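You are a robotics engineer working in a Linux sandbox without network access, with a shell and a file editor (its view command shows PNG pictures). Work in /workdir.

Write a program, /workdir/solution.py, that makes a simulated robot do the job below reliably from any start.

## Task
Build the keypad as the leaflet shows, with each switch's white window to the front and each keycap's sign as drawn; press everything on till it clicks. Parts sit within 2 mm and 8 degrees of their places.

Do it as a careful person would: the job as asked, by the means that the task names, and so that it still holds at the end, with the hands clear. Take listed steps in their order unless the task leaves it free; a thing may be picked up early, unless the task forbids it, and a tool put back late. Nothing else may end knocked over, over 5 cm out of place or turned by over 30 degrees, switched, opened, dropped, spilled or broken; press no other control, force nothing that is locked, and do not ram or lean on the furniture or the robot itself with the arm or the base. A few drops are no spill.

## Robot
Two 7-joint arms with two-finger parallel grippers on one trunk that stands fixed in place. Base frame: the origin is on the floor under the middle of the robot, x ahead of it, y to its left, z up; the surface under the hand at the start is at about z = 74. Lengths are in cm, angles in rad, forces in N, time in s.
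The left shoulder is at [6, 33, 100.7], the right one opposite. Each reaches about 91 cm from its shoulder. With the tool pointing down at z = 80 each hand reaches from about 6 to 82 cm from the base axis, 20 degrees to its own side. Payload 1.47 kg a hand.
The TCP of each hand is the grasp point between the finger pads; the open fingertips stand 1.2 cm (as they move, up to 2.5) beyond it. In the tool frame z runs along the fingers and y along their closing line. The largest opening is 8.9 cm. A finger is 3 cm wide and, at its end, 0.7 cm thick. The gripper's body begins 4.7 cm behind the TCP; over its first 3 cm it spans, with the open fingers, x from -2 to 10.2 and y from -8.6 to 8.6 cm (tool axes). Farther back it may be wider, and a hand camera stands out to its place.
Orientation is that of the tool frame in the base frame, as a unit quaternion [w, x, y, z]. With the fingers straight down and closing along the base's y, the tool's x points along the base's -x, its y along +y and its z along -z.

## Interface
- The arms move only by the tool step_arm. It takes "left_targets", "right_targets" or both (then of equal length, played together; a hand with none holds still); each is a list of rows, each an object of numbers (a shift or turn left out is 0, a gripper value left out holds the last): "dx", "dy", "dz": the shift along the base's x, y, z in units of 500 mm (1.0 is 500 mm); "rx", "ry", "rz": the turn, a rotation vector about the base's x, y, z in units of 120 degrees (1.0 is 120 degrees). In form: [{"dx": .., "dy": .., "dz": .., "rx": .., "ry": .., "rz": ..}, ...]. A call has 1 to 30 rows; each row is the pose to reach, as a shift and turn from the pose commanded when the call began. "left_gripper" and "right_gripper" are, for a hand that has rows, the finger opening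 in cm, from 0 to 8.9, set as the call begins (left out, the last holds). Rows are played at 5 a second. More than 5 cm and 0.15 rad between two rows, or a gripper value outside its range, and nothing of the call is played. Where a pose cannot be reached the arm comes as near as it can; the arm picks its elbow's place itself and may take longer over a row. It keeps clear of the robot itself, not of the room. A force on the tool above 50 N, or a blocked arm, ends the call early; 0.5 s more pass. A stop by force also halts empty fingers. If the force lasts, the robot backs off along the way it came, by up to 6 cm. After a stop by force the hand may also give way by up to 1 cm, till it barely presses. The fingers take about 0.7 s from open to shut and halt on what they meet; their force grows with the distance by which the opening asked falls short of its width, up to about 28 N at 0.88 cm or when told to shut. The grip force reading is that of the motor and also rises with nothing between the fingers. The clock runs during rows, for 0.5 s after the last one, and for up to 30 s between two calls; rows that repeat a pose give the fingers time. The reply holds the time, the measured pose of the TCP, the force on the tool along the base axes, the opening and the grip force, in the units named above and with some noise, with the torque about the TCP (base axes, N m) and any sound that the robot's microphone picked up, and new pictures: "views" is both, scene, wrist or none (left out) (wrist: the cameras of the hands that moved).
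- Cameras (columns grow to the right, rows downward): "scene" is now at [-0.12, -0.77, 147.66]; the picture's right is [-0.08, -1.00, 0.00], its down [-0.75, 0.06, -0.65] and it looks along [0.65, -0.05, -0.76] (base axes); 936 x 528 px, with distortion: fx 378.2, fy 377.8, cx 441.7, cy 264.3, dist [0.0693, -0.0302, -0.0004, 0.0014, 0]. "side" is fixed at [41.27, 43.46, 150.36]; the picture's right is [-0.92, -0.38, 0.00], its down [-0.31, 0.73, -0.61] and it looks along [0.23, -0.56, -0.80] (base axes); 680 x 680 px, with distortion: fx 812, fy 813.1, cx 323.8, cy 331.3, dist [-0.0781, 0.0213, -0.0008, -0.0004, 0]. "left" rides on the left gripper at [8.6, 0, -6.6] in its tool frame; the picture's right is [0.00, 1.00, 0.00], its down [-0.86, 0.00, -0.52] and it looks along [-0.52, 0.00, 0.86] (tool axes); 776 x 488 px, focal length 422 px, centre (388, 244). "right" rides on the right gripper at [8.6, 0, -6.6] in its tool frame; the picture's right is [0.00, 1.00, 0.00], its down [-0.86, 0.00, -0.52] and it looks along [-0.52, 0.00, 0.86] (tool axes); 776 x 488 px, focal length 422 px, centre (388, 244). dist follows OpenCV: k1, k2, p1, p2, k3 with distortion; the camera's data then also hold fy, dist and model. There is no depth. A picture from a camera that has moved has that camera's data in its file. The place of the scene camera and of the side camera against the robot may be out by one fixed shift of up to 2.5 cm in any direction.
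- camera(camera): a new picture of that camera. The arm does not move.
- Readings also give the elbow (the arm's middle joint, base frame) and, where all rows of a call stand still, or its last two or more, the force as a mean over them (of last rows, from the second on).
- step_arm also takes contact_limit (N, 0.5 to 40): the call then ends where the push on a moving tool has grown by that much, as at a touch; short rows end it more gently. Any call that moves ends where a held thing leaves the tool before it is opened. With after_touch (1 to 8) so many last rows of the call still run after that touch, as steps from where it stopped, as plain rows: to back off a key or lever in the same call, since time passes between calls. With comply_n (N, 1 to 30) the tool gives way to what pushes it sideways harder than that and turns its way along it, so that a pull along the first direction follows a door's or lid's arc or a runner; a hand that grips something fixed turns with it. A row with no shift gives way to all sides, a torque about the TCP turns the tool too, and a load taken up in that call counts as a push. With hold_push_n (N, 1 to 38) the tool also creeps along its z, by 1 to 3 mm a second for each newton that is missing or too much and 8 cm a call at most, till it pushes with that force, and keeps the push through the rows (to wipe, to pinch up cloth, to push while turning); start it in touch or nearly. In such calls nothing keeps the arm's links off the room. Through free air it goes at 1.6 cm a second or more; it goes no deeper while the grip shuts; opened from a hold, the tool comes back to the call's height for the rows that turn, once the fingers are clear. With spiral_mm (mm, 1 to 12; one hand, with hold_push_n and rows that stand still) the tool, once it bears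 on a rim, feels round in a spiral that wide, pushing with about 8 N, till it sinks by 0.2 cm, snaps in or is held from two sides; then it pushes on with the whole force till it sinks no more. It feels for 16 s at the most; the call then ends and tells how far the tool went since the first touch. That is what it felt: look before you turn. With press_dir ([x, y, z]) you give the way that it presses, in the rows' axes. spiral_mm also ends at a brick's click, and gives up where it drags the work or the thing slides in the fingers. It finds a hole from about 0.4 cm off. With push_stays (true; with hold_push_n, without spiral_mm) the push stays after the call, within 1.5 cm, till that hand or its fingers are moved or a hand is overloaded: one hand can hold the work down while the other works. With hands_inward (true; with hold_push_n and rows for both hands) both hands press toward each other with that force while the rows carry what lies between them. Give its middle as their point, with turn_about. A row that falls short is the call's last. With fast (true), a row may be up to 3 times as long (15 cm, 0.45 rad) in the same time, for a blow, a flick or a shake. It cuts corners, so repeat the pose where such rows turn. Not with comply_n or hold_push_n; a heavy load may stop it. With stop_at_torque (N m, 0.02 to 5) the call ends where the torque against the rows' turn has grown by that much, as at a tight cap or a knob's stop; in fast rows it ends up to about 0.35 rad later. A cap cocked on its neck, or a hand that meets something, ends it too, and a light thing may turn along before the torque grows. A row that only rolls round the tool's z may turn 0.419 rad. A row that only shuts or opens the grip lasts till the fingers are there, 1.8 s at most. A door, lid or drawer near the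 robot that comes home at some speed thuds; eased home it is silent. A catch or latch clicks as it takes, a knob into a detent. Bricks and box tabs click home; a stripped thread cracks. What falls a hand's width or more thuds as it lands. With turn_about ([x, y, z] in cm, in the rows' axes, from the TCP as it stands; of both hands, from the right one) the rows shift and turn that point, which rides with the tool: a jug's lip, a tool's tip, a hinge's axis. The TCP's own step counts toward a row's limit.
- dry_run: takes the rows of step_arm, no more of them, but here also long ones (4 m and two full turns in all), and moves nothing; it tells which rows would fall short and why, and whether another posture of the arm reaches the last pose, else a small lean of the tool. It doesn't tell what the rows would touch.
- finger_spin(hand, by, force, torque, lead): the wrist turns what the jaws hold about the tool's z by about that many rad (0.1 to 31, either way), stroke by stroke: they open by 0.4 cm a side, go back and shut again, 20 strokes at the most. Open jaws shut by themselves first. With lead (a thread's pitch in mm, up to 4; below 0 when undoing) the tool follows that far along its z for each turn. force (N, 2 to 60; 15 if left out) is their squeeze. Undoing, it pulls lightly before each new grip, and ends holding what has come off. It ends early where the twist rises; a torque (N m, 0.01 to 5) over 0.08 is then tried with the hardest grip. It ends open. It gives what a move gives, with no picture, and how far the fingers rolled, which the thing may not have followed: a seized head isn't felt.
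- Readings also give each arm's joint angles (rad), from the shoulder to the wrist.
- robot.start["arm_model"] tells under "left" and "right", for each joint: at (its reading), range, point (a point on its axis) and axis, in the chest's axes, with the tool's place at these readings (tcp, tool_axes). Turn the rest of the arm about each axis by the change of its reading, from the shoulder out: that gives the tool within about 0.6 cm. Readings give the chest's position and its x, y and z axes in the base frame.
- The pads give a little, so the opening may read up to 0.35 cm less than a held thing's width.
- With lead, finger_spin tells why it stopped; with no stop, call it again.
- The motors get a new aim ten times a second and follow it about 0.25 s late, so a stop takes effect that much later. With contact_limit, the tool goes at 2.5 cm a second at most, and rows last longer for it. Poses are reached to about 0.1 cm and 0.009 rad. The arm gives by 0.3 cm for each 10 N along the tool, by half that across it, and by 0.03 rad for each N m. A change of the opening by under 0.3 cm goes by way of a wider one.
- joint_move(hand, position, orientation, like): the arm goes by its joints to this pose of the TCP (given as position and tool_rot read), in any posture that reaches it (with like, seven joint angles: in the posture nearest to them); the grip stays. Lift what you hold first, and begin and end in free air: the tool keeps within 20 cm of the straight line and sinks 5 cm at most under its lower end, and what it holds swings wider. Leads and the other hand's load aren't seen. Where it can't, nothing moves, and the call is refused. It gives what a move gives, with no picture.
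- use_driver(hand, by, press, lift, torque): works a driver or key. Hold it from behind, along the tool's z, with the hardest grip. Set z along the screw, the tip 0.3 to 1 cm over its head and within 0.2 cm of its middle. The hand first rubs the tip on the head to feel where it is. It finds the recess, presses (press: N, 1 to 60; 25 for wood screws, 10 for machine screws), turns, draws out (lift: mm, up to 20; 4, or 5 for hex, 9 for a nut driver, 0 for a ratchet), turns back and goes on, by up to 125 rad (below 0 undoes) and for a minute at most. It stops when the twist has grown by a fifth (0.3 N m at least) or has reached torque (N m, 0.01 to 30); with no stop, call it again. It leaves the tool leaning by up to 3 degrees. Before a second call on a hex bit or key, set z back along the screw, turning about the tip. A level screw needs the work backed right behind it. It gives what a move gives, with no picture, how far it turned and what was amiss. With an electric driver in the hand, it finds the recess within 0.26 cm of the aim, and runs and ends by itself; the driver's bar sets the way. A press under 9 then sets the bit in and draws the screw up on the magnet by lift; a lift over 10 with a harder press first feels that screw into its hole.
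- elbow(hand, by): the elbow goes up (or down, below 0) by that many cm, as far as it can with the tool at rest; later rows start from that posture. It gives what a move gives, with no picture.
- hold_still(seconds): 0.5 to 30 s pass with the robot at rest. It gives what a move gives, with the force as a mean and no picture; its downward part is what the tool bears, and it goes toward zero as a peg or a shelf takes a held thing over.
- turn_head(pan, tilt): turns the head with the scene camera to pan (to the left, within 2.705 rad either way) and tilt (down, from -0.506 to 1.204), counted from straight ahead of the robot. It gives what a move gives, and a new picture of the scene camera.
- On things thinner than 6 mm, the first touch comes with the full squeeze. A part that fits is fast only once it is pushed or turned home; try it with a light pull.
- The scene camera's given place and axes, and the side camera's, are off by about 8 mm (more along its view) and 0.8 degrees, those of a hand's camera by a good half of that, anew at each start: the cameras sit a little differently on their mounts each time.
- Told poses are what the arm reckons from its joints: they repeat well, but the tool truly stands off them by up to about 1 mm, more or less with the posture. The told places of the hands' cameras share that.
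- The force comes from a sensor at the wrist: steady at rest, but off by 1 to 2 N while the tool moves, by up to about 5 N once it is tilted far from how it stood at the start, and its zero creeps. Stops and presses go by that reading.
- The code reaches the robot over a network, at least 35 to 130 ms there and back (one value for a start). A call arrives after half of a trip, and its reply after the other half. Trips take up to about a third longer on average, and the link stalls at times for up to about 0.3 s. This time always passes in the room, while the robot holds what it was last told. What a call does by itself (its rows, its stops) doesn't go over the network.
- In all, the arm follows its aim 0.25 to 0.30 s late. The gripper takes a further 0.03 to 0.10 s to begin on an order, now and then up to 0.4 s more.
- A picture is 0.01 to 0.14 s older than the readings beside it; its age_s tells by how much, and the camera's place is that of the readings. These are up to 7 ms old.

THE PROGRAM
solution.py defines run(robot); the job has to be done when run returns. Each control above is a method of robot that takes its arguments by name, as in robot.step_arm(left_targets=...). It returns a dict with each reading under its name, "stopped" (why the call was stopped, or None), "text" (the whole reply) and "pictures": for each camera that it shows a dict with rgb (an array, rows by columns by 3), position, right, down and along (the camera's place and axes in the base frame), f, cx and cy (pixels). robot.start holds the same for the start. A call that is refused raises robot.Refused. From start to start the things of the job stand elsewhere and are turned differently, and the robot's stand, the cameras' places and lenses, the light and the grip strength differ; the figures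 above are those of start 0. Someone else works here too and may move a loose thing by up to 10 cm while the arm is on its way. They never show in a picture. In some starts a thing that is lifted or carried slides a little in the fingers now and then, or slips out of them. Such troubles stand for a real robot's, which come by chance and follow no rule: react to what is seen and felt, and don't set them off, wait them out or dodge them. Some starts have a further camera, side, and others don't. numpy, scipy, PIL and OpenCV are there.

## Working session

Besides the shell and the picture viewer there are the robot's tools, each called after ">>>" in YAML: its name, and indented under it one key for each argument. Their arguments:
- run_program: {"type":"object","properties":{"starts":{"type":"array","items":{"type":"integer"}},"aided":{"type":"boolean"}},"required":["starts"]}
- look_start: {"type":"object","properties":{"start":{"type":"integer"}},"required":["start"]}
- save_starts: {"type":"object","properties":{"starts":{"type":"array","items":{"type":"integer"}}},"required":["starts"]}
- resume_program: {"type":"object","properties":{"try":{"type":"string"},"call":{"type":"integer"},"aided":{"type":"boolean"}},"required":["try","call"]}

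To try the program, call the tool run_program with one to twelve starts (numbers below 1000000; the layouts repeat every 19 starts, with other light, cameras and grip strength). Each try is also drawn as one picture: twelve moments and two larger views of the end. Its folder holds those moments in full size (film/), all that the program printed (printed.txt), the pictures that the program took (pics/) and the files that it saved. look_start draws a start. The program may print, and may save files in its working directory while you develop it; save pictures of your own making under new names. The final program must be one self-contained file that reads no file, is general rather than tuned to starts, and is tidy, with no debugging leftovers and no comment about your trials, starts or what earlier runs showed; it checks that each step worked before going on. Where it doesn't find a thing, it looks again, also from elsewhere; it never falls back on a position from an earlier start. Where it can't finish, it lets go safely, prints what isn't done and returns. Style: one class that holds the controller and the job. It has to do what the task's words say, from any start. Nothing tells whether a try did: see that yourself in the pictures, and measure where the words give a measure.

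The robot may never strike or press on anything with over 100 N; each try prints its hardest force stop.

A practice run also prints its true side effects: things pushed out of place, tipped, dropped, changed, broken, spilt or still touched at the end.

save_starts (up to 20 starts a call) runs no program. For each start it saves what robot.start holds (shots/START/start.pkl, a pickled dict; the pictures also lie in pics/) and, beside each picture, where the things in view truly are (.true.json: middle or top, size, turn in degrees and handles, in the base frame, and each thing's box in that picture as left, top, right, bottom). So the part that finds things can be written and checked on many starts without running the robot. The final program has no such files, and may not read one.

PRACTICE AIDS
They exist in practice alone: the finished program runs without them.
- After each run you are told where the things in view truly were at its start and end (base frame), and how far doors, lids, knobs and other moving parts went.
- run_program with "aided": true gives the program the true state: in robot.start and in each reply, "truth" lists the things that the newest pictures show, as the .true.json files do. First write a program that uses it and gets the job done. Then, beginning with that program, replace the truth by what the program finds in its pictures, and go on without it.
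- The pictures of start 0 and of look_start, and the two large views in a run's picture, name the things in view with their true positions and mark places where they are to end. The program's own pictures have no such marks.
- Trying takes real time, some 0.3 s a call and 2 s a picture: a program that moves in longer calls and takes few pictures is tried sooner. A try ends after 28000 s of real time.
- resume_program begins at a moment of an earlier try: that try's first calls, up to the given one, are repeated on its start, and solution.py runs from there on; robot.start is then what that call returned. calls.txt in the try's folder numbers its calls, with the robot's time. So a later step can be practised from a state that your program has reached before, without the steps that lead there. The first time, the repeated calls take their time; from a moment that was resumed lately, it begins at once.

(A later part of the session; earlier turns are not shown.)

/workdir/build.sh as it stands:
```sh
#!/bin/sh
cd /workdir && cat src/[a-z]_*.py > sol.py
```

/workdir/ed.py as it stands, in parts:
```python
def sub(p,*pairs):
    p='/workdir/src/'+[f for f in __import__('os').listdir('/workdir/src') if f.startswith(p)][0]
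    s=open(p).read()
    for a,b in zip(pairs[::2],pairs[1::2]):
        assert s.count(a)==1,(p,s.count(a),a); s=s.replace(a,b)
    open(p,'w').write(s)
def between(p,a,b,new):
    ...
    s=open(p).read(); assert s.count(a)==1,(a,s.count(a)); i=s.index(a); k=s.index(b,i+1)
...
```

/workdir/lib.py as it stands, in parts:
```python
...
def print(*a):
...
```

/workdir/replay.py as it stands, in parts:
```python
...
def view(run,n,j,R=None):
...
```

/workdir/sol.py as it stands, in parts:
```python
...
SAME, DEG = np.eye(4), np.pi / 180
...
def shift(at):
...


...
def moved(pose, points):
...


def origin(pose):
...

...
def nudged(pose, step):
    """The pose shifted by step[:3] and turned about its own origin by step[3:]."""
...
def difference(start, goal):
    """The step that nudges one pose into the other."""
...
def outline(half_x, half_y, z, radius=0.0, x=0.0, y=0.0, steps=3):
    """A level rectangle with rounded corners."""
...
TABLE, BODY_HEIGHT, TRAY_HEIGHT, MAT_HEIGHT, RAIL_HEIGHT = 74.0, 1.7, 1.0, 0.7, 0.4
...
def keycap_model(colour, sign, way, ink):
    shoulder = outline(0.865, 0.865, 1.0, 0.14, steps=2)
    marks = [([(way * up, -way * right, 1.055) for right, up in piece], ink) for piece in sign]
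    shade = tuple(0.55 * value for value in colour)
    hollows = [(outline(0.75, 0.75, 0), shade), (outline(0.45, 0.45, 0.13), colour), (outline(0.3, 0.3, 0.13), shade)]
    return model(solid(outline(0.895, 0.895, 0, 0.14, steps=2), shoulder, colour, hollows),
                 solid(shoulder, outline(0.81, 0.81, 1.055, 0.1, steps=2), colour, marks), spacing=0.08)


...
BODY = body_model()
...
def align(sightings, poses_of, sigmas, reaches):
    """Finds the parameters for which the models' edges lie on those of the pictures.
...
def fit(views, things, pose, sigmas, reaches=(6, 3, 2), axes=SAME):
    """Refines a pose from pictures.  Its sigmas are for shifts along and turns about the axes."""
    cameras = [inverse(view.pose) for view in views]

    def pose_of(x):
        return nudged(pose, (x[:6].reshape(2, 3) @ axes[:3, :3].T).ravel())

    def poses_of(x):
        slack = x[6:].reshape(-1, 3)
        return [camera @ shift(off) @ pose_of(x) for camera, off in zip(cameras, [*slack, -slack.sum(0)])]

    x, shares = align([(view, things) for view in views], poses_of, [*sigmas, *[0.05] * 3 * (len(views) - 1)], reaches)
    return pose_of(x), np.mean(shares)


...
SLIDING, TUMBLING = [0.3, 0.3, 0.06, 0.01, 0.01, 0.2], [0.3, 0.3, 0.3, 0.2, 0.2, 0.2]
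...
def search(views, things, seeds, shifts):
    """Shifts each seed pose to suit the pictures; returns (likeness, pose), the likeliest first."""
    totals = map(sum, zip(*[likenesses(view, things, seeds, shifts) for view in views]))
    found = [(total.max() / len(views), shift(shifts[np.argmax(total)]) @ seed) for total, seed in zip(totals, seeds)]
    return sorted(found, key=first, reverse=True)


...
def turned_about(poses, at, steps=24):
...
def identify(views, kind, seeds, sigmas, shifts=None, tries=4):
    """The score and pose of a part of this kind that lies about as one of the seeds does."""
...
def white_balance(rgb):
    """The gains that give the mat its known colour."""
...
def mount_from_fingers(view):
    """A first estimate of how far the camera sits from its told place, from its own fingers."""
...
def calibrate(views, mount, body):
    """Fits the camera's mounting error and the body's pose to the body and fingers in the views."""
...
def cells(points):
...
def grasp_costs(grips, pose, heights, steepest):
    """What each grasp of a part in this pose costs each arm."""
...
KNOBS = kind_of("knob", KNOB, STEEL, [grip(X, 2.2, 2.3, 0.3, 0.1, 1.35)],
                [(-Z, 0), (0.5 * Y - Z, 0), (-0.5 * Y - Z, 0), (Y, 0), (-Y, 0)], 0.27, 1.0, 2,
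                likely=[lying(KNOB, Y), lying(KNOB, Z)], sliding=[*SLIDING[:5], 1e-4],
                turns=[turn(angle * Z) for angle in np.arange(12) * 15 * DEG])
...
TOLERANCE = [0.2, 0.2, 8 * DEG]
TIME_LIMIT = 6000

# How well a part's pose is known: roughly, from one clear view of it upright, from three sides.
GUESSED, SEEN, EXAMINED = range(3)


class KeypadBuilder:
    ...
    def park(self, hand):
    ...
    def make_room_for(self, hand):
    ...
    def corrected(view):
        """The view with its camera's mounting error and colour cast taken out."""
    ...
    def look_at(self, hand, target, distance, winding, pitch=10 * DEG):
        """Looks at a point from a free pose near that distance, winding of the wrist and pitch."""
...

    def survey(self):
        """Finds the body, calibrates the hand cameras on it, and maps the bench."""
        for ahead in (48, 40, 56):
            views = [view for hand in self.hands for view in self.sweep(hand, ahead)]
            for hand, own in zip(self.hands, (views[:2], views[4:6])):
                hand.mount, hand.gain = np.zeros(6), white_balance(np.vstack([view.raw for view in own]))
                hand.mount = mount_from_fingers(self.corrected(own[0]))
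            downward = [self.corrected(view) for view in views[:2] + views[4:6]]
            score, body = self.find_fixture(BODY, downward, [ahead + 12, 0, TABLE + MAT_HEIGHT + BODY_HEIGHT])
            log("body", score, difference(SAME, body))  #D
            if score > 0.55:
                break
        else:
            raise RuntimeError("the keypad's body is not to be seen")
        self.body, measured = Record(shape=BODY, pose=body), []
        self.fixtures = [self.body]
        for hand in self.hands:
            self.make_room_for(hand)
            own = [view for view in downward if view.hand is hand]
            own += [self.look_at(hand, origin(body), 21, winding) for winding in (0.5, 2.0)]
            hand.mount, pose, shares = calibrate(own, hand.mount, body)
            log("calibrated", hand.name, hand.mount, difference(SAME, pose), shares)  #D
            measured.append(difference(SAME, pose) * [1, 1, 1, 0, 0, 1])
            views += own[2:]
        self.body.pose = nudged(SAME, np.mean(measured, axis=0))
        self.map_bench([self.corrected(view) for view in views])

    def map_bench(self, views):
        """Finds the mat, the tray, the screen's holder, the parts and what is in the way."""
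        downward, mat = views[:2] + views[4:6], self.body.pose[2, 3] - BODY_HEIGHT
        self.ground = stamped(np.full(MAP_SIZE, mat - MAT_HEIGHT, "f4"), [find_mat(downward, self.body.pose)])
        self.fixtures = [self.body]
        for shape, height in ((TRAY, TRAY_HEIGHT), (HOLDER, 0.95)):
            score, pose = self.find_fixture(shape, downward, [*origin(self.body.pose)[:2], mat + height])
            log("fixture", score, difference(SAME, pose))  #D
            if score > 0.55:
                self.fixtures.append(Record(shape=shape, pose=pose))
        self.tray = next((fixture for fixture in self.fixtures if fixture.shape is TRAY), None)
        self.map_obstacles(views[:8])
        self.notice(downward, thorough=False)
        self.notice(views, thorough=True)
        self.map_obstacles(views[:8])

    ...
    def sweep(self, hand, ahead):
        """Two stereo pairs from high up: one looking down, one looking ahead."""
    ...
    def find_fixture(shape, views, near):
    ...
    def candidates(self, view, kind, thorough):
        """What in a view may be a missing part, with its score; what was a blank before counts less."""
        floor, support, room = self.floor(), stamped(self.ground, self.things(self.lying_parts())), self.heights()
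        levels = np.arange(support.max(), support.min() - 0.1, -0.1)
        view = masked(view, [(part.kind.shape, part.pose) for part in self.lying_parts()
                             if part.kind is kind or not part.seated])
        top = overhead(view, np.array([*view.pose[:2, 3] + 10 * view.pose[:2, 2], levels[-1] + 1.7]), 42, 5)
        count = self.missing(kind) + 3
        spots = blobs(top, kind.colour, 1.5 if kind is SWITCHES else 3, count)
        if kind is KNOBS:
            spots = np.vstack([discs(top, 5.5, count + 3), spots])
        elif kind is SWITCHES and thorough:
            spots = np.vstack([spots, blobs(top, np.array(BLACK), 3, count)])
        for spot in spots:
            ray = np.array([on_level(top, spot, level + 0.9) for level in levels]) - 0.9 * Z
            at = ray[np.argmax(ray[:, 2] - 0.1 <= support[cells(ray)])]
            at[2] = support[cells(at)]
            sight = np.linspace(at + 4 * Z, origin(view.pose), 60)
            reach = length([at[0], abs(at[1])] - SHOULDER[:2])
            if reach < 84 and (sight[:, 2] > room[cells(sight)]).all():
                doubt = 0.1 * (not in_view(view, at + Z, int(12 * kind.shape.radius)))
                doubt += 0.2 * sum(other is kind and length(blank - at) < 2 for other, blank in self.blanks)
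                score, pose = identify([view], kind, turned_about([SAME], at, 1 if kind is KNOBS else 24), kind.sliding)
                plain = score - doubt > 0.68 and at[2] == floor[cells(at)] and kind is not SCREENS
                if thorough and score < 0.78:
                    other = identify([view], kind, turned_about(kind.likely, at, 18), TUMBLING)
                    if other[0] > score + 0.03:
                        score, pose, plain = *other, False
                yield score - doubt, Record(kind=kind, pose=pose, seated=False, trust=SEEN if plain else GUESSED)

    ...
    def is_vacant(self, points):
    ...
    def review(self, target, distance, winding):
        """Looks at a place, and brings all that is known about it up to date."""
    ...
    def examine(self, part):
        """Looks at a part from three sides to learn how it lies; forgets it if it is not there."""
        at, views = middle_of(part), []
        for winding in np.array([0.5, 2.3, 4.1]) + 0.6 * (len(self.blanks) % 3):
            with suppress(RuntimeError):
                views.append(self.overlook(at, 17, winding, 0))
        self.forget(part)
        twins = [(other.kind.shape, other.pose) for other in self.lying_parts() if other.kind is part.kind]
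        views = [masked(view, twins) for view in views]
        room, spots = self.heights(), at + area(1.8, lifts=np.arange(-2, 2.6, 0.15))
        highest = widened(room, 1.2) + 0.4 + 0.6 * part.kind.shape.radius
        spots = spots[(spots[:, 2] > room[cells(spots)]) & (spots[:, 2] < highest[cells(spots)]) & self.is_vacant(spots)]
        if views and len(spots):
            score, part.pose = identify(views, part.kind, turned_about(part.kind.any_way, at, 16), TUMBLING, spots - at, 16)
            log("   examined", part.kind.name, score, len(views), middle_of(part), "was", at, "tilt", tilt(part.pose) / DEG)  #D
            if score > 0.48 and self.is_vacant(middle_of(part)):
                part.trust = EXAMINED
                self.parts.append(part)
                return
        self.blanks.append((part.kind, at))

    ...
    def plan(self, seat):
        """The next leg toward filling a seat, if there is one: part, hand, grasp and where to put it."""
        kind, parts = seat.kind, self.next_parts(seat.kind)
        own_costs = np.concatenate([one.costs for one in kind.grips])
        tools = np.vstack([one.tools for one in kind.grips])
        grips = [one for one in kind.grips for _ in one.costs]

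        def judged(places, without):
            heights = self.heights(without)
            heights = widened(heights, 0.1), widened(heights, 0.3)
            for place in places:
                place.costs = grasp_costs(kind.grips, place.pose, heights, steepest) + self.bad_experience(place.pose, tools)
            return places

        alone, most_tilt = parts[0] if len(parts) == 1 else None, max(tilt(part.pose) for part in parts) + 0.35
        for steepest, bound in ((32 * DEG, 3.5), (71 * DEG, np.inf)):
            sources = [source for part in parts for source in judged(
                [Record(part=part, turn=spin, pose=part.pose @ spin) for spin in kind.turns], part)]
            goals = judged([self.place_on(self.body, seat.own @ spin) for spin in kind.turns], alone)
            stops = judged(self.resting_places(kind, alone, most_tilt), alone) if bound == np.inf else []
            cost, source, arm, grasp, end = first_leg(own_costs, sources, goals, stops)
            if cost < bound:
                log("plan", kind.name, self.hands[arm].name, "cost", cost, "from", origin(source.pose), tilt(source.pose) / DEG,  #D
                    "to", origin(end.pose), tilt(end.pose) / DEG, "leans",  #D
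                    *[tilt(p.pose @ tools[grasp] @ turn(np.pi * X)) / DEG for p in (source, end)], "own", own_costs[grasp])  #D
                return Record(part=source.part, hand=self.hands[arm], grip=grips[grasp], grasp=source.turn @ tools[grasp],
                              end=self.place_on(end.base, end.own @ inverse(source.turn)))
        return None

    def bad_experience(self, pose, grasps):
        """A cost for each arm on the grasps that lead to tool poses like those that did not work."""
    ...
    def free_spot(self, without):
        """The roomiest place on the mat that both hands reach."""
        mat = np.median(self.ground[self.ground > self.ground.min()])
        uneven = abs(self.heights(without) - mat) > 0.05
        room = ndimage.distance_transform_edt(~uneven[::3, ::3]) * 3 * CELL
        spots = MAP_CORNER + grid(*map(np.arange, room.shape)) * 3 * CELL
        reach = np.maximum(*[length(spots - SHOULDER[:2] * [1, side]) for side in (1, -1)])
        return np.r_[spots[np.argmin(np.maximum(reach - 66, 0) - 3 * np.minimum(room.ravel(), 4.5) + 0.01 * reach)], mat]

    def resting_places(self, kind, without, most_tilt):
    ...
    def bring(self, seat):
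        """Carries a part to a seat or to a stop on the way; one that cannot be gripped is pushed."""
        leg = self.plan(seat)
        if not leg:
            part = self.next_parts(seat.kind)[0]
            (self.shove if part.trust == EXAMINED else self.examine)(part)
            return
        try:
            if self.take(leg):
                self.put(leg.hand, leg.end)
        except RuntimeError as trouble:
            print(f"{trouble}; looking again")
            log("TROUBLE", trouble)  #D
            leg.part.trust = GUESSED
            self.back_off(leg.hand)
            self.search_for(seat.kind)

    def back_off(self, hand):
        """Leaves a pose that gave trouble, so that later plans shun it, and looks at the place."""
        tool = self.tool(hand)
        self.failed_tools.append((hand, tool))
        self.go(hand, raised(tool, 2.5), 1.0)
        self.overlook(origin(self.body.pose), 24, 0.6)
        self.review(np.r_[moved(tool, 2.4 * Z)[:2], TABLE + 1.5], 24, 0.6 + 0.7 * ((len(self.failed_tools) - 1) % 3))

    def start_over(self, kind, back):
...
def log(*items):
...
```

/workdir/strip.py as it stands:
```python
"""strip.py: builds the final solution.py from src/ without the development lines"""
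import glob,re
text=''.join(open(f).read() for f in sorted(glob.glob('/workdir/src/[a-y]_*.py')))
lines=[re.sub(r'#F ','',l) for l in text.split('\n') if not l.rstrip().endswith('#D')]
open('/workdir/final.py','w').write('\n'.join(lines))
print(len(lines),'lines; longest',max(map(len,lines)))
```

```bash
cd /workdir && python - <<'EOF'
from ed import *
between('f','    def survey(self):','    def map_bench(self, views):','''    def survey(self):
        """Sweeps the bench with both hand cameras, if need be from several places, and maps it."""
        for ahead in (48, 40, 56, 46):
            try:
                views = [view for hand in self.hands for view in self.sweep(hand, ahead)]
                views += self.find_body(views, ahead)
                self.map_bench([self.corrected(view) for view in views])
                return
            except TROUBLE as trouble:
                print(f"{trouble}; looking again")
                log("SURVEY TROUBLE", trouble)  #D
                for hand in self.hands:
                    self.park(hand)
        raise RuntimeError("the kit could not be found")

    def find_body(self, views, ahead):
        """Finds the body in a sweep and calibrates the hand cameras on it; returns the views this took."""
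        for hand, own in zip(self.hands, (views[:2], views[4:6])):
            hand.mount, hand.gain = np.zeros(6), white_balance(np.vstack([view.raw for view in own]))
            hand.mount = mount_from_fingers(self.corrected(own[0]))
        downward = [self.corrected(view) for view in views[:2] + views[4:6]]
        score, body = self.find_fixture(BODY, downward, [ahead + 12, 0, TABLE + MAT_HEIGHT + BODY_HEIGHT])
        log("body", score, difference(SAME, body))  #D
        if score < 0.55:
            raise RuntimeError("the keypad's body is not to be seen")
        self.body, measured, close = Record(shape=BODY, pose=body), [], []
        self.fixtures = [self.body]
        for hand in self.hands:
            self.make_room_for(hand)
            close += [self.look_at(hand, origin(body), 21, winding) for winding in (0.5, 2.0)]
            own = [view for view in downward + close if view.hand is hand]
            hand.mount, pose, shares = calibrate(own, hand.mount, body)
            log("calibrated", hand.name, hand.mount, difference(SAME, pose), shares)  #D
            if shares.min() < 0.45:
                raise RuntimeError(f"the {hand.name} camera's pictures of the body do not agree")
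            measured.append(difference(SAME, pose) * [1, 1, 1, 0, 0, 1])
        self.body.pose = nudged(SAME, np.mean(measured, axis=0))
        return close

''')
sub('f','''TIME_LIMIT = 6000
''','''TIME_LIMIT = 6000

# What a failed step raises, and what a picture with nothing to measure in it may raise.
TROUBLE = (RuntimeError, ValueError, IndexError, cv2.error)
''','''            except RuntimeError as trouble:
                print(f"{trouble}; mapping''','''            except TROUBLE as trouble:
                print(f"{trouble}; mapping''','''        except RuntimeError as trouble:
            print(trouble)''','''        except TROUBLE as trouble:
            print(trouble)''','''                with suppress(RuntimeError):
                    self.set_down''','''                with suppress(*TROUBLE):
                    self.set_down''','''            with suppress(RuntimeError):
                self.park''','''            with suppress(*TROUBLE):
                self.park''',
'''                score, pose = identify([view], kind, turned_about([SAME], at, 1 if kind is KNOBS else 24), kind.sliding)
''','''                upright = turned_about([SAME], at, 1 if kind is KNOBS else 24)
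                score, pose = identify([view], kind, upright, kind.sliding)
''','''        spots = spots[(spots[:, 2] > room[cells(spots)]) & (spots[:, 2] < highest[cells(spots)]) & self.is_vacant(spots)]
''','''        supported = (spots[:, 2] > room[cells(spots)]) & (spots[:, 2] < highest[cells(spots)])
        spots = spots[supported & self.is_vacant(spots)]
''','''            score, part.pose = identify(views, part.kind, turned_about(part.kind.any_way, at, 16), TUMBLING, spots - at, 16)
''','''            seeds = turned_about(part.kind.any_way, at, 16)
            score, part.pose = identify(views, part.kind, seeds, TUMBLING, spots - at, 16)
''','''                place.costs = grasp_costs(kind.grips, place.pose, heights, steepest) + self.bad_experience(place.pose, tools)
''','''                place.costs = grasp_costs(kind.grips, place.pose, heights, steepest)
                place.costs += self.bad_experience(place.pose, tools)
''','''                return Record(part=source.part, hand=self.hands[arm], grip=grips[grasp], grasp=source.turn @ tools[grasp],
''','''                return Record(part=source.part, hand=self.hands[arm], grip=grips[grasp],
                              grasp=source.turn @ tools[grasp],
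''','''        return np.r_[spots[np.argmin(np.maximum(reach - 66, 0) - 3 * np.minimum(room.ravel(), 4.5) + 0.01 * reach)], mat]
''','''        cost = np.maximum(reach - 66, 0) - 3 * np.minimum(room.ravel(), 4.5) + 0.01 * reach
        return np.r_[spots[np.argmin(cost)], mat]
''','''        self.review(np.r_[moved(tool, 2.4 * Z)[:2], TABLE + 1.5], 24, 0.6 + 0.7 * ((len(self.failed_tools) - 1) % 3))
''','''        winding = 0.6 + 0.7 * ((len(self.failed_tools) - 1) % 3)
        self.review(np.r_[moved(tool, 2.4 * Z)[:2], TABLE + 1.5], 24, winding)
''')
sub('b','''    hollows = [(outline(0.75, 0.75, 0), shade), (outline(0.45, 0.45, 0.13), colour), (outline(0.3, 0.3, 0.13), shade)]
''','''    hollows = [(outline(0.75, 0.75, 0), shade), (outline(0.45, 0.45, 0.13), colour),
               (outline(0.3, 0.3, 0.13), shade)]
''')
sub('c','''    x, shares = align([(view, things) for view in views], poses_of, [*sigmas, *[0.05] * 3 * (len(views) - 1)], reaches)
''','''    sigmas = [*sigmas, *[0.05] * 3 * (len(views) - 1)]
    x, shares = align([(view, things) for view in views], poses_of, sigmas, reaches)
''')
sub('d','''    found = [(total.max() / len(views), shift(shifts[np.argmax(total)]) @ seed) for total, seed in zip(totals, seeds)]
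''','''    found = [(total.max() / len(views), shift(shifts[np.argmax(total)]) @ seed)
             for total, seed in zip(totals, seeds)]
''')
EOF
cat ed.py; ./build.sh && python strip.py && python t_lint.py && for s in 46 52; do python replay.py runs/019_start$s > /tmp/r$s.txt; diff <(grep -v -E "NOTE|cpu" runs/019_start$s/log.txt) <(grep -v -E "NOTE|cpu" /tmp/r$s.txt) | head -20; done
```

```text
def sub(p,*pairs):
    p='/workdir/src/'+[f for f in __import__('os').listdir('/workdir/src') if f.startswith(p)][0]
    s=open(p).read()
    for a,b in zip(pairs[::2],pairs[1::2]):
        assert s.count(a)==1,(p,s.count(a),a); s=s.replace(a,b)
    open(p,'w').write(s)
def between(p,a,b,new):
    p='/workdir/src/'+[f for f in __import__('os').listdir('/workdir/src') if f.startswith(p)][0]
    s=open(p).read(); assert s.count(a)==1,(a,s.count(a)); i=s.index(a); k=s.index(b,i+1)
    open(p,'w').write(s[:i]+new+s[k:])
1748 lines; longest 116
unused method __init__
unused global run
long edge_profiles 54
undefined []
[]
1c1,2
<   18   14.7 body 0.85 [59.65 -3.00 76.30 0.000 0.000 0.011]
---
> The keypad is built.
>  [59.65 -3.00 76.30 0.000 0.000 0.011]
1,2c1,4
<   18   14.6 body 0.83 [59.89 -2.97 76.30 0.000 0.000 -0.002]
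<   23   24.0 calibrated left [0.20 0.10 0.53 0.007 -0.000 -0.001] [59.70 -2.95 76.38 0.000 0.000 0.001] [0.88 0.87 0.86 0.90 0.82 0.75 0.79 0.82]
---
> the part slipped out of the fingers; looking again
> the fingers did not close properly on the switch; looking again
> diverged at 63
> 70 -2.95 76.38 0.000 0.000 0.001] [0.88 0.87 0.86 0.90 0.82 0.75 0.79 0.82]
36c38
<   44   82.7    noticed switch 0.75 0 [60.64 -1.70 77.17 -1.80 0.92 1.56]
---
>   44   82.7    noticed switch 0.75 0 [60.63 -1.70 77.17 -1.79 0.93 1.56]
41,370c43,48
<   51  102.0    examined switch 0.67 3 [60.54 -1.65 77.18] was [60.57 -1.61 77.16] tilt 98.05
<   51  102.0 plan switch right cost 13.00 from [60.60 -1.74 77.20] 98.05 to [50.91 5.70 75.40] 74.36 leans 8.10 15.64 own 0.69
<   54  118.2    seen 0.81 [0.01 0.04 -0.01 -0.002 0.000 0.019]
<   56  120.8       settle [-0.02 -0.07 -0.12 -0.003 0.000 0.000]
<   57  121.7       settle [-0.02 0.09 0.00 -0.002 -0.000 0.002]
<   59  123.5    gripped 1.57 [0.60 -0.50 0.10] [-0.03 -0.06 0.04 -0.002 -0.000 0.002]
<   63  128.7    in hand 0.78 [-0.05 -0.00 -0.01 0.002 0.023 0.001] w 1.57
```

```bash
cd /workdir && cp final.py solution.py && cp final.py old/sol_020.py && python -c "import solution"
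```

```text
(no output)
```

>>> run_program:
  starts: [59,60,61,62,63,64,65,66,67,68,69,70]

```text
start 59: the program ran to its end; ended at 552 s after 420 calls; force stops 0; side effects: none; picture: runs/020_start59/film.png
truly, at the start (base frame, cm): key switch middle [61.7, 18.5, 75.8], turned -90.0 degrees; key switch middle [61.7, 15.3, 75.8], turned 0.0 degrees; key switch middle [61.7, 12.1, 75.8], turned -90.0 degrees; key switch middle [61.7, 8.9, 75.8], turned -90.0 degrees; key switch middle [55.7, 18.5, 75.8], turned -180.0 degrees; key switch middle [55.7, 15.3, 75.8], turned -90.0 degrees; key switch middle [55.7, 12.1, 75.8], turned 0.0 degrees; key switch middle [55.7, 8.9, 75.8], turned -90.0 degrees; blue screen middle [55.1, 23.5, 75.5], turned 25.0 degrees; blue keycap middle [58.9, -23.3, 75.2], turned 4.0 degrees; green keycap middle [52.7, -23.2, 75.2], turned -98.0 degrees; purple keycap middle [62.7, -19.0, 75.2], turned -10.0 degrees; red keycap middle [52.7, -14.8, 75.2], turned -80.0 degrees; white keycap middle [57.7, -14.8, 75.2], turned -95.0 degrees; yellow keycap middle [62.7, -14.8, 75.2], turned -174.0 degrees; orange keycap middle [52.7, -19.0, 75.2], turned -83.0 degrees
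truly, at the end (base frame, cm): key switch middle [59.9, -0.3, 76.5], turned -90.0 degrees; key switch middle [59.9, 1.8, 76.5], turned -90.0 degrees; key switch middle [55.9, -0.3, 76.5], turned -89.0 degrees; key switch middle [59.9, -4.5, 76.5], turned -89.0 degrees; key switch middle [55.9, -4.5, 76.5], turned -90.0 degrees; key switch middle [59.9, -2.4, 76.5], turned -90.0 degrees; key switch middle [55.9, 1.8, 76.5], turned -90.0 degrees; key switch middle [55.9, -2.4, 76.5], turned -90.0 degrees; blue screen middle [63.8, -1.4, 76.6], turned -90.0 degrees; blue keycap middle [59.9, 1.8, 77.5], turned -90.0 degrees; green keycap middle [59.9, -0.3, 77.5], turned -90.0 degrees; purple keycap middle [59.9, -2.4, 77.5], turned -90.0 degrees; red keycap middle [59.9, -4.5, 77.5], turned -90.0 degrees; white keycap middle [55.9, 1.8, 77.5], turned -90.0 degrees; yellow keycap middle [55.9, -0.3, 77.5], turned -90.0 degrees; orange keycap middle [55.9, -2.4, 77.5], turned -90.0 degrees
the right camera's pictures of the body do not agree; looking again
The keypad is built.

start 60: the program ran to its end; ended at 566 s after 422 calls; force stops 0; side effects: none; picture: runs/020_start60/film.png
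truly, at the start (base frame, cm): key switch middle [61.7, 13.5, 75.8], turned -90.0 degrees; key switch middle [61.7, 10.3, 75.8], turned 0.0 degrees; key switch middle [61.7, 7.1, 75.8], turned -90.0 degrees; key switch middle [61.7, 3.9, 75.8], turned -90.0 degrees; key switch middle [55.7, 13.5, 75.8], turned -180.0 degrees; key switch middle [55.7, 10.3, 75.8], turned -90.0 degrees; key switch middle [55.7, 7.1, 75.8], turned 0.0 degrees; key switch middle [55.7, 3.9, 75.8], turned -90.0 degrees; blue screen middle [43.0, -12.9, 75.0], turned -101.0 degrees; blue keycap middle [57.7, -28.2, 75.2], turned -86.0 degrees; green keycap middle [52.7, -28.2, 75.2], turned -98.0 degrees; purple keycap middle [62.7, -24.0, 75.2], turned -10.0 degrees; red keycap middle [51.6, -17.9, 75.2], turned -25.0 degrees; white keycap middle [57.7, -19.8, 75.2], turned -95.0 degrees; yellow keycap middle [62.7, -19.8, 75.2], turned -174.0 degrees; orange keycap middle [52.7, -24.0, 75.2], turned -83.0 degrees
truly, at the end (base frame, cm): key switch middle [59.9, -5.3, 76.5], turned -90.0 degrees; key switch middle [55.9, -3.2, 76.5], turned -90.0 degrees; key switch middle [59.9, -7.4, 76.5], turned -90.0 degrees; key switch middle [59.9, -3.2, 76.5], turned -90.0 degrees; key switch middle [55.9, -9.5, 76.5], turned -90.0 degrees; key switch middle [59.9, -9.5, 76.5], turned -90.0 degrees; key switch middle [55.9, -7.4, 76.5], turned -90.0 degrees; key switch middle [55.9, -5.3, 76.5], turned -90.0 degrees; blue screen middle [63.8, -6.3, 76.6], turned -90.0 degrees; blue keycap middle [59.9, -3.2, 77.5], turned -89.0 degrees; green keycap middle [59.9, -5.3, 77.5], turned -90.0 degrees; purple keycap middle [59.9, -7.4, 77.5], turned -90.0 degrees; red keycap middle [59.9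, -9.5, 77.5], turned -90.0 degrees; white keycap middle [55.9, -3.2, 77.5], turned -90.0 degrees; yellow keycap middle [55.9, -5.3, 77.5], turned -90.0 degrees; orange keycap middle [55.9, -7.4, 77.5], turned -90.0 degrees
The keypad is built.

start 61: the program ran to its end; ended at 566 s after 443 calls; force stops 0; side effects: none; picture: runs/020_start61/film.png
truly, at the start (base frame, cm): key switch middle [61.7, 18.5, 75.8], turned -90.0 degrees; key switch middle [61.7, 15.3, 75.8], turned 0.0 degrees; key switch middle [61.7, 12.1, 75.8], turned -90.0 degrees; key switch middle [61.7, 8.9, 75.8], turned -90.0 degrees; key switch middle [55.7, 18.5, 75.8], turned -180.0 degrees; key switch middle [55.7, 15.3, 75.8], turned -90.0 degrees; key switch middle [55.7, 12.1, 75.8], turned 0.0 degrees; key switch middle [55.7, 8.9, 75.8], turned -90.0 degrees; blue screen middle [50.5, 12.6, 75.3], turned 25.0 degrees; blue keycap middle [57.7, -23.2, 75.2], turned -86.0 degrees; green keycap middle [52.7, -23.2, 75.2], turned -98.0 degrees; purple keycap middle [62.7, -19.0, 75.2], turned -10.0 degrees; red keycap middle [52.7, -14.8, 75.2], turned -80.0 degrees; white keycap middle [56.3, -13.1, 75.2], turned -121.0 degrees; yellow keycap middle [62.7, -14.8, 75.2], turned -174.0 degrees; orange keycap middle [52.7, -19.0, 75.2], turned -83.0 degrees
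truly, at the end (base frame, cm): key switch middle [59.8, -0.2, 76.5], turned -90.0 degrees; key switch middle [59.8, 1.9, 76.5], turned -90.0 degrees; key switch middle [59.8, -2.3, 76.5], turned -90.0 degrees; key switch middle [59.8, -4.4, 76.5], turned -90.0 degrees; key switch middle [55.8, -4.5, 76.5], turned -90.0 degrees; key switch middle [55.8, -0.3, 76.5], turned -90.0 degrees; key switch middle [55.8, 1.8, 76.5], turned -90.0 degrees; key switch middle [55.8, -2.4, 76.5], turned -90.0 degrees; blue screen middle [63.7, -1.3, 76.6], turned -89.0 degrees; blue keycap middle [59.8, 1.9, 77.5], turned -90.0 degrees; green keycap middle [59.8, -0.2, 77.5], turned -90.0 degrees; purple keycap middle [59.8, -2.3, 77.5], turned -90.0 degrees; red keycap middle [59.8, -4.4, 77.5], turned -90.0 degrees; white keycap middle [55.8, 1.8, 77.5], turned -90.0 degrees; yellow keycap middle [55.8, -0.3, 77.5], turned -90.0 degrees; orange keycap middle [55.8, -2.4, 77.5], turned -90.0 degrees
The keypad is built.

start 62: the program ran to its end; ended at 660 s after 471 calls; force stops 0; side effects: none; picture: runs/020_start62/film.png
truly, at the start (base frame, cm): key switch middle [61.7, 8.5, 75.8], turned -90.0 degrees; key switch middle [61.7, 5.3, 75.8], turned 0.0 degrees; key switch middle [61.7, 2.1, 75.8], turned -90.0 degrees; key switch middle [61.7, -1.1, 75.8], turned -90.0 degrees; key switch middle [55.7, 8.5, 75.8], turned -180.0 degrees; key switch middle [55.7, 5.3, 75.8], turned -90.0 degrees; key switch middle [55.7, 2.1, 75.8], turned 0.0 degrees; key switch middle [55.7, -1.1, 75.8], turned -90.0 degrees; blue screen middle [75.4, 10.3, 75.3], turned -4.0 degrees; blue keycap middle [57.7, -33.2, 75.2], turned -86.0 degrees; green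 keycap middle [52.7, -33.2, 75.2], turned -98.0 degrees; purple keycap middle [62.7, -29.0, 75.2], turned -10.0 degrees; red keycap middle [53.4, -23.8, 75.2], turned -111.0 degrees; white keycap middle [57.7, -24.8, 75.2], turned -95.0 degrees; yellow keycap middle [62.7, -24.8, 75.2], turned -174.0 degrees; orange keycap middle [52.7, -29.0, 75.2], turned -83.0 degrees
truly, at the end (base frame, cm): key switch middle [55.9, -10.2, 76.5], turned -90.0 degrees; key switch middle [59.9, -8.1, 76.5], turned -90.0 degrees; key switch middle [59.9, -10.2, 76.5], turned -90.0 degrees; key switch middle [59.9, -12.3, 76.5], turned -90.0 degrees; key switch middle [55.9, -14.4, 76.5], turned -90.0 degrees; key switch middle [55.9, -12.3, 76.5], turned -90.0 degrees; key switch middle [55.9, -8.1, 76.5], turned -90.0 degrees; key switch middle [59.9, -14.4, 76.5], turned -90.0 degrees; blue screen middle [63.8, -11.3, 76.6], turned -90.0 degrees; blue keycap middle [59.9, -8.1, 77.5], turned -90.0 degrees; green keycap middle [59.9, -10.2, 77.5], turned -89.0 degrees; purple keycap middle [59.9, -12.3, 77.5], turned -90.0 degrees; red keycap middle [59.9, -14.4, 77.5], turned -90.0 degrees; white keycap middle [55.9, -8.1, 77.5], turned -90.0 degrees; yellow keycap middle [55.9, -10.2, 77.5], turned -90.0 degrees; orange keycap middle [55.9, -12.3, 77.5], turned -90.0 degrees
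the part slipped out of the fingers; looking again
the part slipped out of the fingers; looking again
The keypad is built.

start 63: the program ran to its end; ended at 628 s after 453 calls; force stops 0; side effects: none; picture: runs/020_start63/film.png
truly, at the start (base frame, cm): key switch middle [66.7, 23.5, 75.8], turned -90.0 degrees; key switch middle [66.7, 20.3, 75.8], turned 0.0 degrees; key switch middle [66.7, 17.1, 75.8], turned -90.0 degrees; key switch middle [66.7, 13.9, 75.8], turned -90.0 degrees; key switch middle [60.7, 23.5, 75.8], turned -180.0 degrees; key switch middle [60.7, 20.3, 75.8], turned -90.0 degrees; key switch middle [60.7, 17.1, 75.8], turned 0.0 degrees; key switch middle [60.7, 13.9, 75.8], turned -90.0 degrees; blue screen middle [54.8, 6.3, 75.3], turned -178.0 degrees; blue keycap middle [62.7, -18.2, 75.2], turned -86.0 degrees; green keycap middle [56.6, -17.9, 75.2], turned -112.0 degrees; purple keycap middle [67.7, -14.0, 75.2], turned -10.0 degrees; red keycap middle [57.6, -7.9, 75.2], turned 82.0 degrees; white keycap middle [62.7, -9.8, 75.2], turned -95.0 degrees; yellow keycap middle [66.4, -9.0, 75.2], turned -71.0 degrees; orange keycap middle [57.7, -14.0, 75.2], turned -83.0 degrees
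truly, at the end (base frame, cm): key switch middle [64.8, 6.8, 76.5], turned -90.0 degrees; key switch middle [60.9, 0.5, 76.5], turned -90.0 degrees; key switch middle [64.9, 2.6, 76.5], turned -89.0 degrees; key switch middle [64.9, 0.5, 76.5], turned -89.0 degrees; key switch middle [60.9, 2.6, 76.5], turned -90.0 degrees; key switch middle [64.9, 4.7, 76.5], turned -90.0 degrees; key switch middle [60.9, 4.7, 76.5], turned -89.0 degrees; key switch middle [60.8, 6.8, 76.5], turned -89.0 degrees; blue screen middle [68.8, 3.7, 76.6], turned -90.0 degrees; blue keycap middle [64.8, 6.8, 77.5], turned -90.0 degrees; green keycap middle [64.9, 4.7, 77.5], turned -89.0 degrees; purple keycap middle [64.9, 2.6, 77.5], turned -89.0 degrees; red keycap middle [64.9, 0.5, 77.5], turned -90.0 degrees; white keycap middle [60.8, 6.8, 77.5], turned -90.0 degrees; yellow keycap middle [60.9, 4.7, 77.5], turned -90.0 degrees; orange keycap middle [60.9, 2.6, 77.5], turned -90.0 degrees
the part slipped out of the fingers; looking again
The keypad is built.

start 64: the program ran to its end; ended at 496 s after 393 calls; force stops 0; side effects: none; picture: runs/020_start64/film.png
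truly, at the start (base frame, cm): key switch middle [61.7, 18.5, 75.8], turned -90.0 degrees; key switch middle [61.7, 15.3, 75.8], turned 0.0 degrees; key switch middle [61.7, 12.1, 75.8], turned -90.0 degrees; key switch middle [61.7, 8.9, 75.8], turned -90.0 degrees; key switch middle [55.7, 18.5, 75.8], turned -180.0 degrees; key switch middle [55.7, 15.3, 75.8], turned -90.0 degrees; key switch middle [55.7, 12.1, 75.8], turned 0.0 degrees; key switch middle [55.7, 8.9, 75.8], turned -90.0 degrees; blue screen middle [52.8, 19.9, 75.3], turned 84.0 degrees; blue keycap middle [57.7, -23.2, 75.2], turned -86.0 degrees; green keycap middle [52.7, -23.2, 75.2], turned -98.0 degrees; purple keycap middle [62.7, -19.0, 75.2], turned -10.0 degrees; red keycap middle [52.7, -14.8, 75.2], turned -80.0 degrees; white keycap middle [57.7, -14.8, 75.2], turned -95.0 degrees; yellow keycap middle [62.7, -14.8, 75.2], turned -174.0 degrees; orange keycap middle [52.7, -19.0, 75.2], turned -83.0 degrees
truly, at the end (base frame, cm): key switch middle [59.8, -2.4, 76.5], turned -90.0 degrees; key switch middle [59.8, 1.8, 76.5], turned -89.0 degrees; key switch middle [59.8, -0.3, 76.5], turned -90.0 degrees; key switch middle [55.8, -2.5, 76.5], turned -89.0 degrees; key switch middle [55.8, -4.6, 76.5], turned -89.0 degrees; key switch middle [59.8, -4.5, 76.5], turned -90.0 degrees; key switch middle [55.8, 1.7, 76.5], turned -90.0 degrees; key switch middle [55.8, -0.4, 76.5], turned -90.0 degrees; blue screen middle [63.7, -1.4, 76.6], turned -89.0 degrees; blue keycap middle [59.8, 1.8, 77.5], turned -89.0 degrees; green keycap middle [59.8, -0.3, 77.5], turned -90.0 degrees; purple keycap middle [59.8, -2.4, 77.5], turned -90.0 degrees; red keycap middle [59.8, -4.5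, 77.5], turned -90.0 degrees; white keycap middle [55.8, 1.7, 77.5], turned -90.0 degrees; yellow keycap middle [55.8, -0.4, 77.5], turned -90.0 degrees; orange keycap middle [55.8, -2.5, 77.5], turned -90.0 degrees
The keypad is built.

start 65: the program ran to its end; ended at 567 s after 434 calls; force stops 0; side effects: none; picture: runs/020_start65/film.png
truly, at the start (base frame, cm): key switch middle [61.7, 18.5, 75.8], turned -90.0 degrees; key switch middle [61.7, 15.3, 75.8], turned 0.0 degrees; key switch middle [61.7, 12.1, 75.8], turned -90.0 degrees; key switch middle [61.7, 8.9, 75.8], turned -90.0 degrees; key switch middle [55.7, 18.5, 75.8], turned -180.0 degrees; key switch middle [55.7, 15.3, 75.8], turned -90.0 degrees; key switch middle [55.7, 12.1, 75.8], turned 0.0 degrees; key switch middle [55.7, 8.9, 75.8], turned -90.0 degrees; blue screen middle [68.4, -13.5, 75.3], turned 87.0 degrees; blue keycap middle [57.7, -23.2, 75.2], turned -86.0 degrees; green keycap middle [52.7, -23.2, 75.2], turned -98.0 degrees; purple keycap middle [62.7, -19.0, 75.2], turned -10.0 degrees; red keycap middle [52.7, -14.8, 75.2], turned -80.0 degrees; white keycap middle [57.7, -14.8, 75.2], turned -95.0 degrees; yellow keycap middle [61.3, -12.9, 75.2], turned -19.0 degrees; orange keycap middle [52.7, -19.0, 75.2], turned -83.0 degrees
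truly, at the end (base frame, cm): key switch middle [59.9, -0.2, 76.5], turned -90.0 degrees; key switch middle [55.9, 1.9, 76.5], turned -90.0 degrees; key switch middle [55.9, -0.2, 76.5], turned -90.0 degrees; key switch middle [55.9, -2.3, 76.5], turned -90.0 degrees; key switch middle [55.9, -4.4, 76.5], turned -90.0 degrees; key switch middle [59.9, -2.3, 76.5], turned -90.0 degrees; key switch middle [59.9, 1.9, 76.5], turned -90.0 degrees; key switch middle [59.9, -4.4, 76.5], turned -90.0 degrees; blue screen middle [63.8, -1.3, 76.6], turned -90.0 degrees; blue keycap middle [59.9, 1.9, 77.5], turned -90.0 degrees; green keycap middle [59.9, -0.2, 77.5], turned -90.0 degrees; purple keycap middle [59.9, -2.3, 77.5], turned -90.0 degrees; red keycap middle [59.9, -4.4, 77.5], turned -90.0 degrees; white keycap middle [55.9, 1.9, 77.5], turned -91.0 degrees; yellow keycap middle [55.9, -0.2, 77.5], turned -90.0 degrees; orange keycap middle [55.9, -2.3, 77.5], turned -90.0 degrees
The keypad is built.

start 66: the program ran to its end; ended at 521 s after 400 calls; force stops 0; side effects: none; picture: runs/020_start66/film.png
truly, at the start (base frame, cm): key switch middle [66.7, 18.5, 75.8], turned -90.0 degrees; key switch middle [66.7, 15.3, 75.8], turned 0.0 degrees; key switch middle [66.7, 12.1, 75.8], turned -90.0 degrees; key switch middle [66.7, 8.9, 75.8], turned -90.0 degrees; key switch middle [60.7, 18.5, 75.8], turned -180.0 degrees; key switch middle [60.7, 15.3, 75.8], turned -90.0 degrees; key switch middle [60.7, 12.1, 75.8], turned 0.0 degrees; key switch middle [60.7, 8.9, 75.8], turned -90.0 degrees; blue screen middle [73.1, -17.0, 75.3], turned 19.0 degrees; blue keycap middle [62.7, -23.2, 75.2], turned -86.0 degrees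; green keycap middle [56.9, -24.9, 75.2], turned 153.0 degrees; purple keycap middle [67.7, -19.0, 75.2], turned -10.0 degrees; red keycap middle [57.7, -14.8, 75.2], turned -80.0 degrees; white keycap middle [62.7, -14.8, 75.2], turned -95.0 degrees; yellow keycap middle [67.7, -14.8, 75.2], turned -174.0 degrees; orange keycap middle [57.7, -19.0, 75.2], turned -83.0 degrees
truly, at the end (base frame, cm): key switch middle [64.7, -0.2, 76.5], turned -89.0 degrees; key switch middle [64.7, 1.9, 76.5], turned -90.0 degrees; key switch middle [60.7, -2.3, 76.5], turned -90.0 degrees; key switch middle [64.7, -2.3, 76.5], turned -90.0 degrees; key switch middle [60.8, -4.4, 76.5], turned -90.0 degrees; key switch middle [60.7, -0.2, 76.5], turned -90.0 degrees; key switch middle [60.7, 1.9, 76.5], turned -90.0 degrees; key switch middle [64.8, -4.4, 76.5], turned -89.0 degrees; blue screen middle [68.6, -1.3, 76.6], turned -90.0 degrees; blue keycap middle [64.7, 1.9, 77.5], turned -89.0 degrees; green keycap middle [64.7, -0.2, 77.5], turned -90.0 degrees; purple keycap middle [64.7, -2.3, 77.5], turned -90.0 degrees; red keycap middle [64.8, -4.4, 77.5], turned -90.0 degrees; white keycap middle [60.7, 1.9, 77.5], turned -90.0 degrees; yellow keycap middle [60.7, -0.2, 77.5], turned -90.0 degrees; orange keycap middle [60.7, -2.3, 77.5], turned -89.0 degrees
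The keypad is built.

start 67: the program ran to its end; ended at 575 s after 439 calls; force stops 0; side effects: none; picture: runs/020_start67/film.png
truly, at the start (base frame, cm): key switch middle [66.7, 18.5, 75.8], turned -90.0 degrees; key switch middle [66.7, 15.3, 75.8], turned 0.0 degrees; key switch middle [66.7, 12.1, 75.8], turned -90.0 degrees; key switch middle [66.7, 8.9, 75.8], turned -90.0 degrees; key switch middle [60.7, 18.5, 75.8], turned -180.0 degrees; key switch middle [60.7, 15.3, 75.8], turned -90.0 degrees; key switch middle [60.7, 12.1, 75.8], turned 0.0 degrees; key switch middle [60.7, 8.9, 75.8], turned -90.0 degrees; blue screen middle [67.9, 26.2, 75.0], turned -61.0 degrees; blue keycap middle [62.7, -23.2, 75.2], turned -86.0 degrees; green keycap middle [58.9, -22.3, 75.2], turned -96.0 degrees; purple keycap middle [67.7, -19.0, 75.2], turned -10.0 degrees; red keycap middle [59.4, -14.2, 75.2], turned 139.0 degrees; white keycap middle [63.7, -13.1, 75.2], turned 29.0 degrees; yellow keycap middle [67.7, -14.8, 75.2], turned -174.0 degrees; orange keycap middle [57.7, -19.0, 75.2], turned -83.0 degrees
truly, at the end (base frame, cm): key switch middle [64.9, -0.3, 76.5], turned -90.0 degrees; key switch middle [64.9, 1.8, 76.5], turned -90.0 degrees; key switch middle [64.9, -2.4, 76.5], turned -91.0 degrees; key switch middle [60.9, -0.2, 76.5], turned -90.0 degrees; key switch middle [60.8, -4.4, 76.5], turned -91.0 degrees; key switch middle [60.9, -2.3, 76.5], turned -90.0 degrees; key switch middle [60.9, 1.9, 76.5], turned -90.0 degrees; key switch middle [64.8, -4.5, 76.5], turned -91.0 degrees; blue screen middle [68.8, -1.4, 76.6], turned -90.0 degrees; blue keycap middle [64.9, 1.8, 77.5], turned -91.0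 degrees; green keycap middle [64.9, -0.3, 77.5], turned -90.0 degrees; purple keycap middle [64.9, -2.4, 77.5], turned -91.0 degrees; red keycap middle [64.8, -4.5, 77.5], turned -90.0 degrees; white keycap middle [60.9, 1.9, 77.5], turned -90.0 degrees; yellow keycap middle [60.9, -0.2, 77.5], turned -91.0 degrees; orange keycap middle [60.9, -2.3, 77.5], turned -90.0 degrees
The keypad is built.

start 68: the program ran to its end; ended at 564 s after 412 calls; force stops 0; side effects: none; picture: runs/020_start68/film.png
truly, at the start (base frame, cm): key switch middle [71.7, 13.5, 75.8], turned -90.0 degrees; key switch middle [71.7, 10.3, 75.8], turned 0.0 degrees; key switch middle [71.7, 7.1, 75.8], turned -90.0 degrees; key switch middle [71.7, 3.9, 75.8], turned -90.0 degrees; key switch middle [65.7, 13.5, 75.8], turned -180.0 degrees; key switch middle [65.7, 10.3, 75.8], turned -90.0 degrees; key switch middle [65.7, 7.1, 75.8], turned 0.0 degrees; key switch middle [65.7, 3.9, 75.8], turned -90.0 degrees; blue screen middle [74.8, 19.4, 75.6], turned -34.0 degrees; blue keycap middle [67.7, -28.2, 75.2], turned -86.0 degrees; green keycap middle [63.3, -29.7, 75.2], turned 62.0 degrees; purple keycap middle [72.7, -24.0, 75.2], turned -10.0 degrees; red keycap middle [62.7, -19.8, 75.2], turned -80.0 degrees; white keycap middle [67.7, -19.8, 75.2], turned -95.0 degrees; yellow keycap middle [72.7, -19.8, 75.2], turned -174.0 degrees; orange keycap middle [63.6, -24.3, 75.2], turned -23.0 degrees
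truly, at the end (base frame, cm): key switch middle [65.9, -5.3, 76.5], turned -89.0 degrees; key switch middle [65.9, -3.2, 76.5], turned -90.0 degrees; key switch middle [65.9, -7.4, 76.5], turned -90.0 degrees; key switch middle [65.9, -9.5, 76.5], turned -89.0 degrees; key switch middle [69.9, -9.5, 76.5], turned -89.0 degrees; key switch middle [69.9, -7.4, 76.5], turned -90.0 degrees; key switch middle [69.9, -5.3, 76.5], turned -90.0 degrees; key switch middle [69.9, -3.2, 76.5], turned -90.0 degrees; blue screen middle [73.8, -6.3, 76.6], turned -91.0 degrees; blue keycap middle [69.9, -3.2, 77.5], turned -90.0 degrees; green keycap middle [69.9, -5.3, 77.5], turned -90.0 degrees; purple keycap middle [69.9, -7.4, 77.5], turned -90.0 degrees; red keycap middle [69.9, -9.5, 77.5], turned -90.0 degrees; white keycap middle [65.9, -3.2, 77.5], turned -90.0 degrees; yellow keycap middle [65.9, -5.3, 77.5], turned -90.0 degrees; orange keycap middle [65.9, -7.4, 77.5], turned -90.0 degrees
The keypad is built.

start 69: the program ran to its end; ended at 575 s after 424 calls; force stops 0; side effects: none; picture: runs/020_start69/film.png
truly, at the start (base frame, cm): key switch middle [71.7, 23.5, 75.8], turned -90.0 degrees; key switch middle [71.7, 20.3, 75.8], turned 0.0 degrees; key switch middle [71.7, 17.1, 75.8], turned -90.0 degrees; key switch middle [71.7, 13.9, 75.8], turned -90.0 degrees; key switch middle [65.7, 23.5, 75.8], turned -180.0 degrees; key switch middle [65.7, 20.3, 75.8], turned -90.0 degrees; key switch middle [65.7, 17.1, 75.8], turned 0.0 degrees; key switch middle [65.7, 13.9, 75.8], turned -90.0 degrees; blue screen middle [63.9, 28.5, 75.4], turned 144.0 degrees; blue keycap middle [67.7, -18.2, 75.2], turned -86.0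 degrees; green keycap middle [62.7, -18.2, 75.2], turned -98.0 degrees; purple keycap middle [72.7, -14.0, 75.2], turned -10.0 degrees; red keycap middle [62.7, -9.8, 75.2], turned -80.0 degrees; white keycap middle [67.7, -9.8, 75.2], turned -95.0 degrees; yellow keycap middle [72.7, -9.8, 75.2], turned -174.0 degrees; orange keycap middle [62.7, -14.0, 75.2], turned -83.0 degrees
truly, at the end (base frame, cm): key switch middle [69.8, 6.9, 76.5], turned -89.0 degrees; key switch middle [65.8, 4.8, 76.5], turned -90.0 degrees; key switch middle [69.8, 2.7, 76.5], turned -90.0 degrees; key switch middle [69.8, 4.8, 76.5], turned -89.0 degrees; key switch middle [65.8, 0.6, 76.5], turned -90.0 degrees; key switch middle [69.8, 0.6, 76.5], turned -91.0 degrees; key switch middle [65.8, 2.7, 76.5], turned -90.0 degrees; key switch middle [65.8, 6.9, 76.5], turned -90.0 degrees; blue screen middle [73.7, 3.7, 76.6], turned -90.0 degrees; blue keycap middle [69.8, 6.9, 77.5], turned -90.0 degrees; green keycap middle [69.8, 4.8, 77.5], turned -90.0 degrees; purple keycap middle [69.8, 2.7, 77.5], turned -90.0 degrees; red keycap middle [69.8, 0.6, 77.5], turned -90.0 degrees; white keycap middle [65.8, 6.9, 77.5], turned -90.0 degrees; yellow keycap middle [65.8, 4.8, 77.5], turned -90.0 degrees; orange keycap middle [65.8, 2.7, 77.5], turned -90.0 degrees
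The keypad is built.

start 70: the program ran to its end; ended at 601 s after 428 calls; force stops 0; side effects: none; picture: runs/020_start70/film.png
truly, at the start (base frame, cm): key switch middle [61.7, 18.5, 75.8], turned -90.0 degrees; key switch middle [61.7, 15.3, 75.8], turned 0.0 degrees; key switch middle [61.7, 12.1, 75.8], turned -90.0 degrees; key switch middle [61.7, 8.9, 75.8], turned -90.0 degrees; key switch middle [55.7, 18.5, 75.8], turned -180.0 degrees; key switch middle [55.7, 15.3, 75.8], turned -90.0 degrees; key switch middle [55.7, 12.1, 75.8], turned 0.0 degrees; key switch middle [55.7, 8.9, 75.8], turned -90.0 degrees; blue screen middle [73.6, 4.4, 75.3], turned 19.0 degrees; blue keycap middle [57.7, -23.2, 75.2], turned -86.0 degrees; green keycap middle [52.7, -23.2, 75.2], turned -98.0 degrees; purple keycap middle [61.2, -19.1, 75.2], turned 170.0 degrees; red keycap middle [53.7, -13.0, 75.2], turned -176.0 degrees; white keycap middle [57.7, -14.8, 75.2], turned -95.0 degrees; yellow keycap middle [62.7, -14.8, 75.2], turned -174.0 degrees; orange keycap middle [52.7, -19.0, 75.2], turned -83.0 degrees
truly, at the end (base frame, cm): key switch middle [59.9, -4.5, 76.5], turned -91.0 degrees; key switch middle [59.9, 1.8, 76.5], turned -91.0 degrees; key switch middle [59.9, -2.4, 76.5], turned -91.0 degrees; key switch middle [55.9, -0.2, 76.5], turned -90.0 degrees; key switch middle [55.9, -4.4, 76.5], turned -90.0 degrees; key switch middle [59.9, -0.3, 76.5], turned -90.0 degrees; key switch middle [55.9, 1.9, 76.5], turned -91.0 degrees; key switch middle [55.9, -2.3, 76.5], turned -91.0 degrees; blue screen middle [63.8, -1.4, 76.6], turned -90.0 degrees; blue keycap middle [59.9, 1.8, 77.5], turned -91.0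 degrees; green keycap middle [59.9, -0.3, 77.5], turned -90.0 degrees; purple keycap middle [59.9, -2.4, 77.5], turned -91.0 degrees; red keycap middle [59.9, -4.5, 77.5], turned -90.0 degrees; white keycap middle [55.9, 1.9, 77.5], turned -91.0 degrees; yellow keycap middle [55.9, -0.2, 77.5], turned -91.0 degrees; orange keycap middle [55.9, -2.3, 77.5], turned -91.0 degrees
The keypad is built.
```

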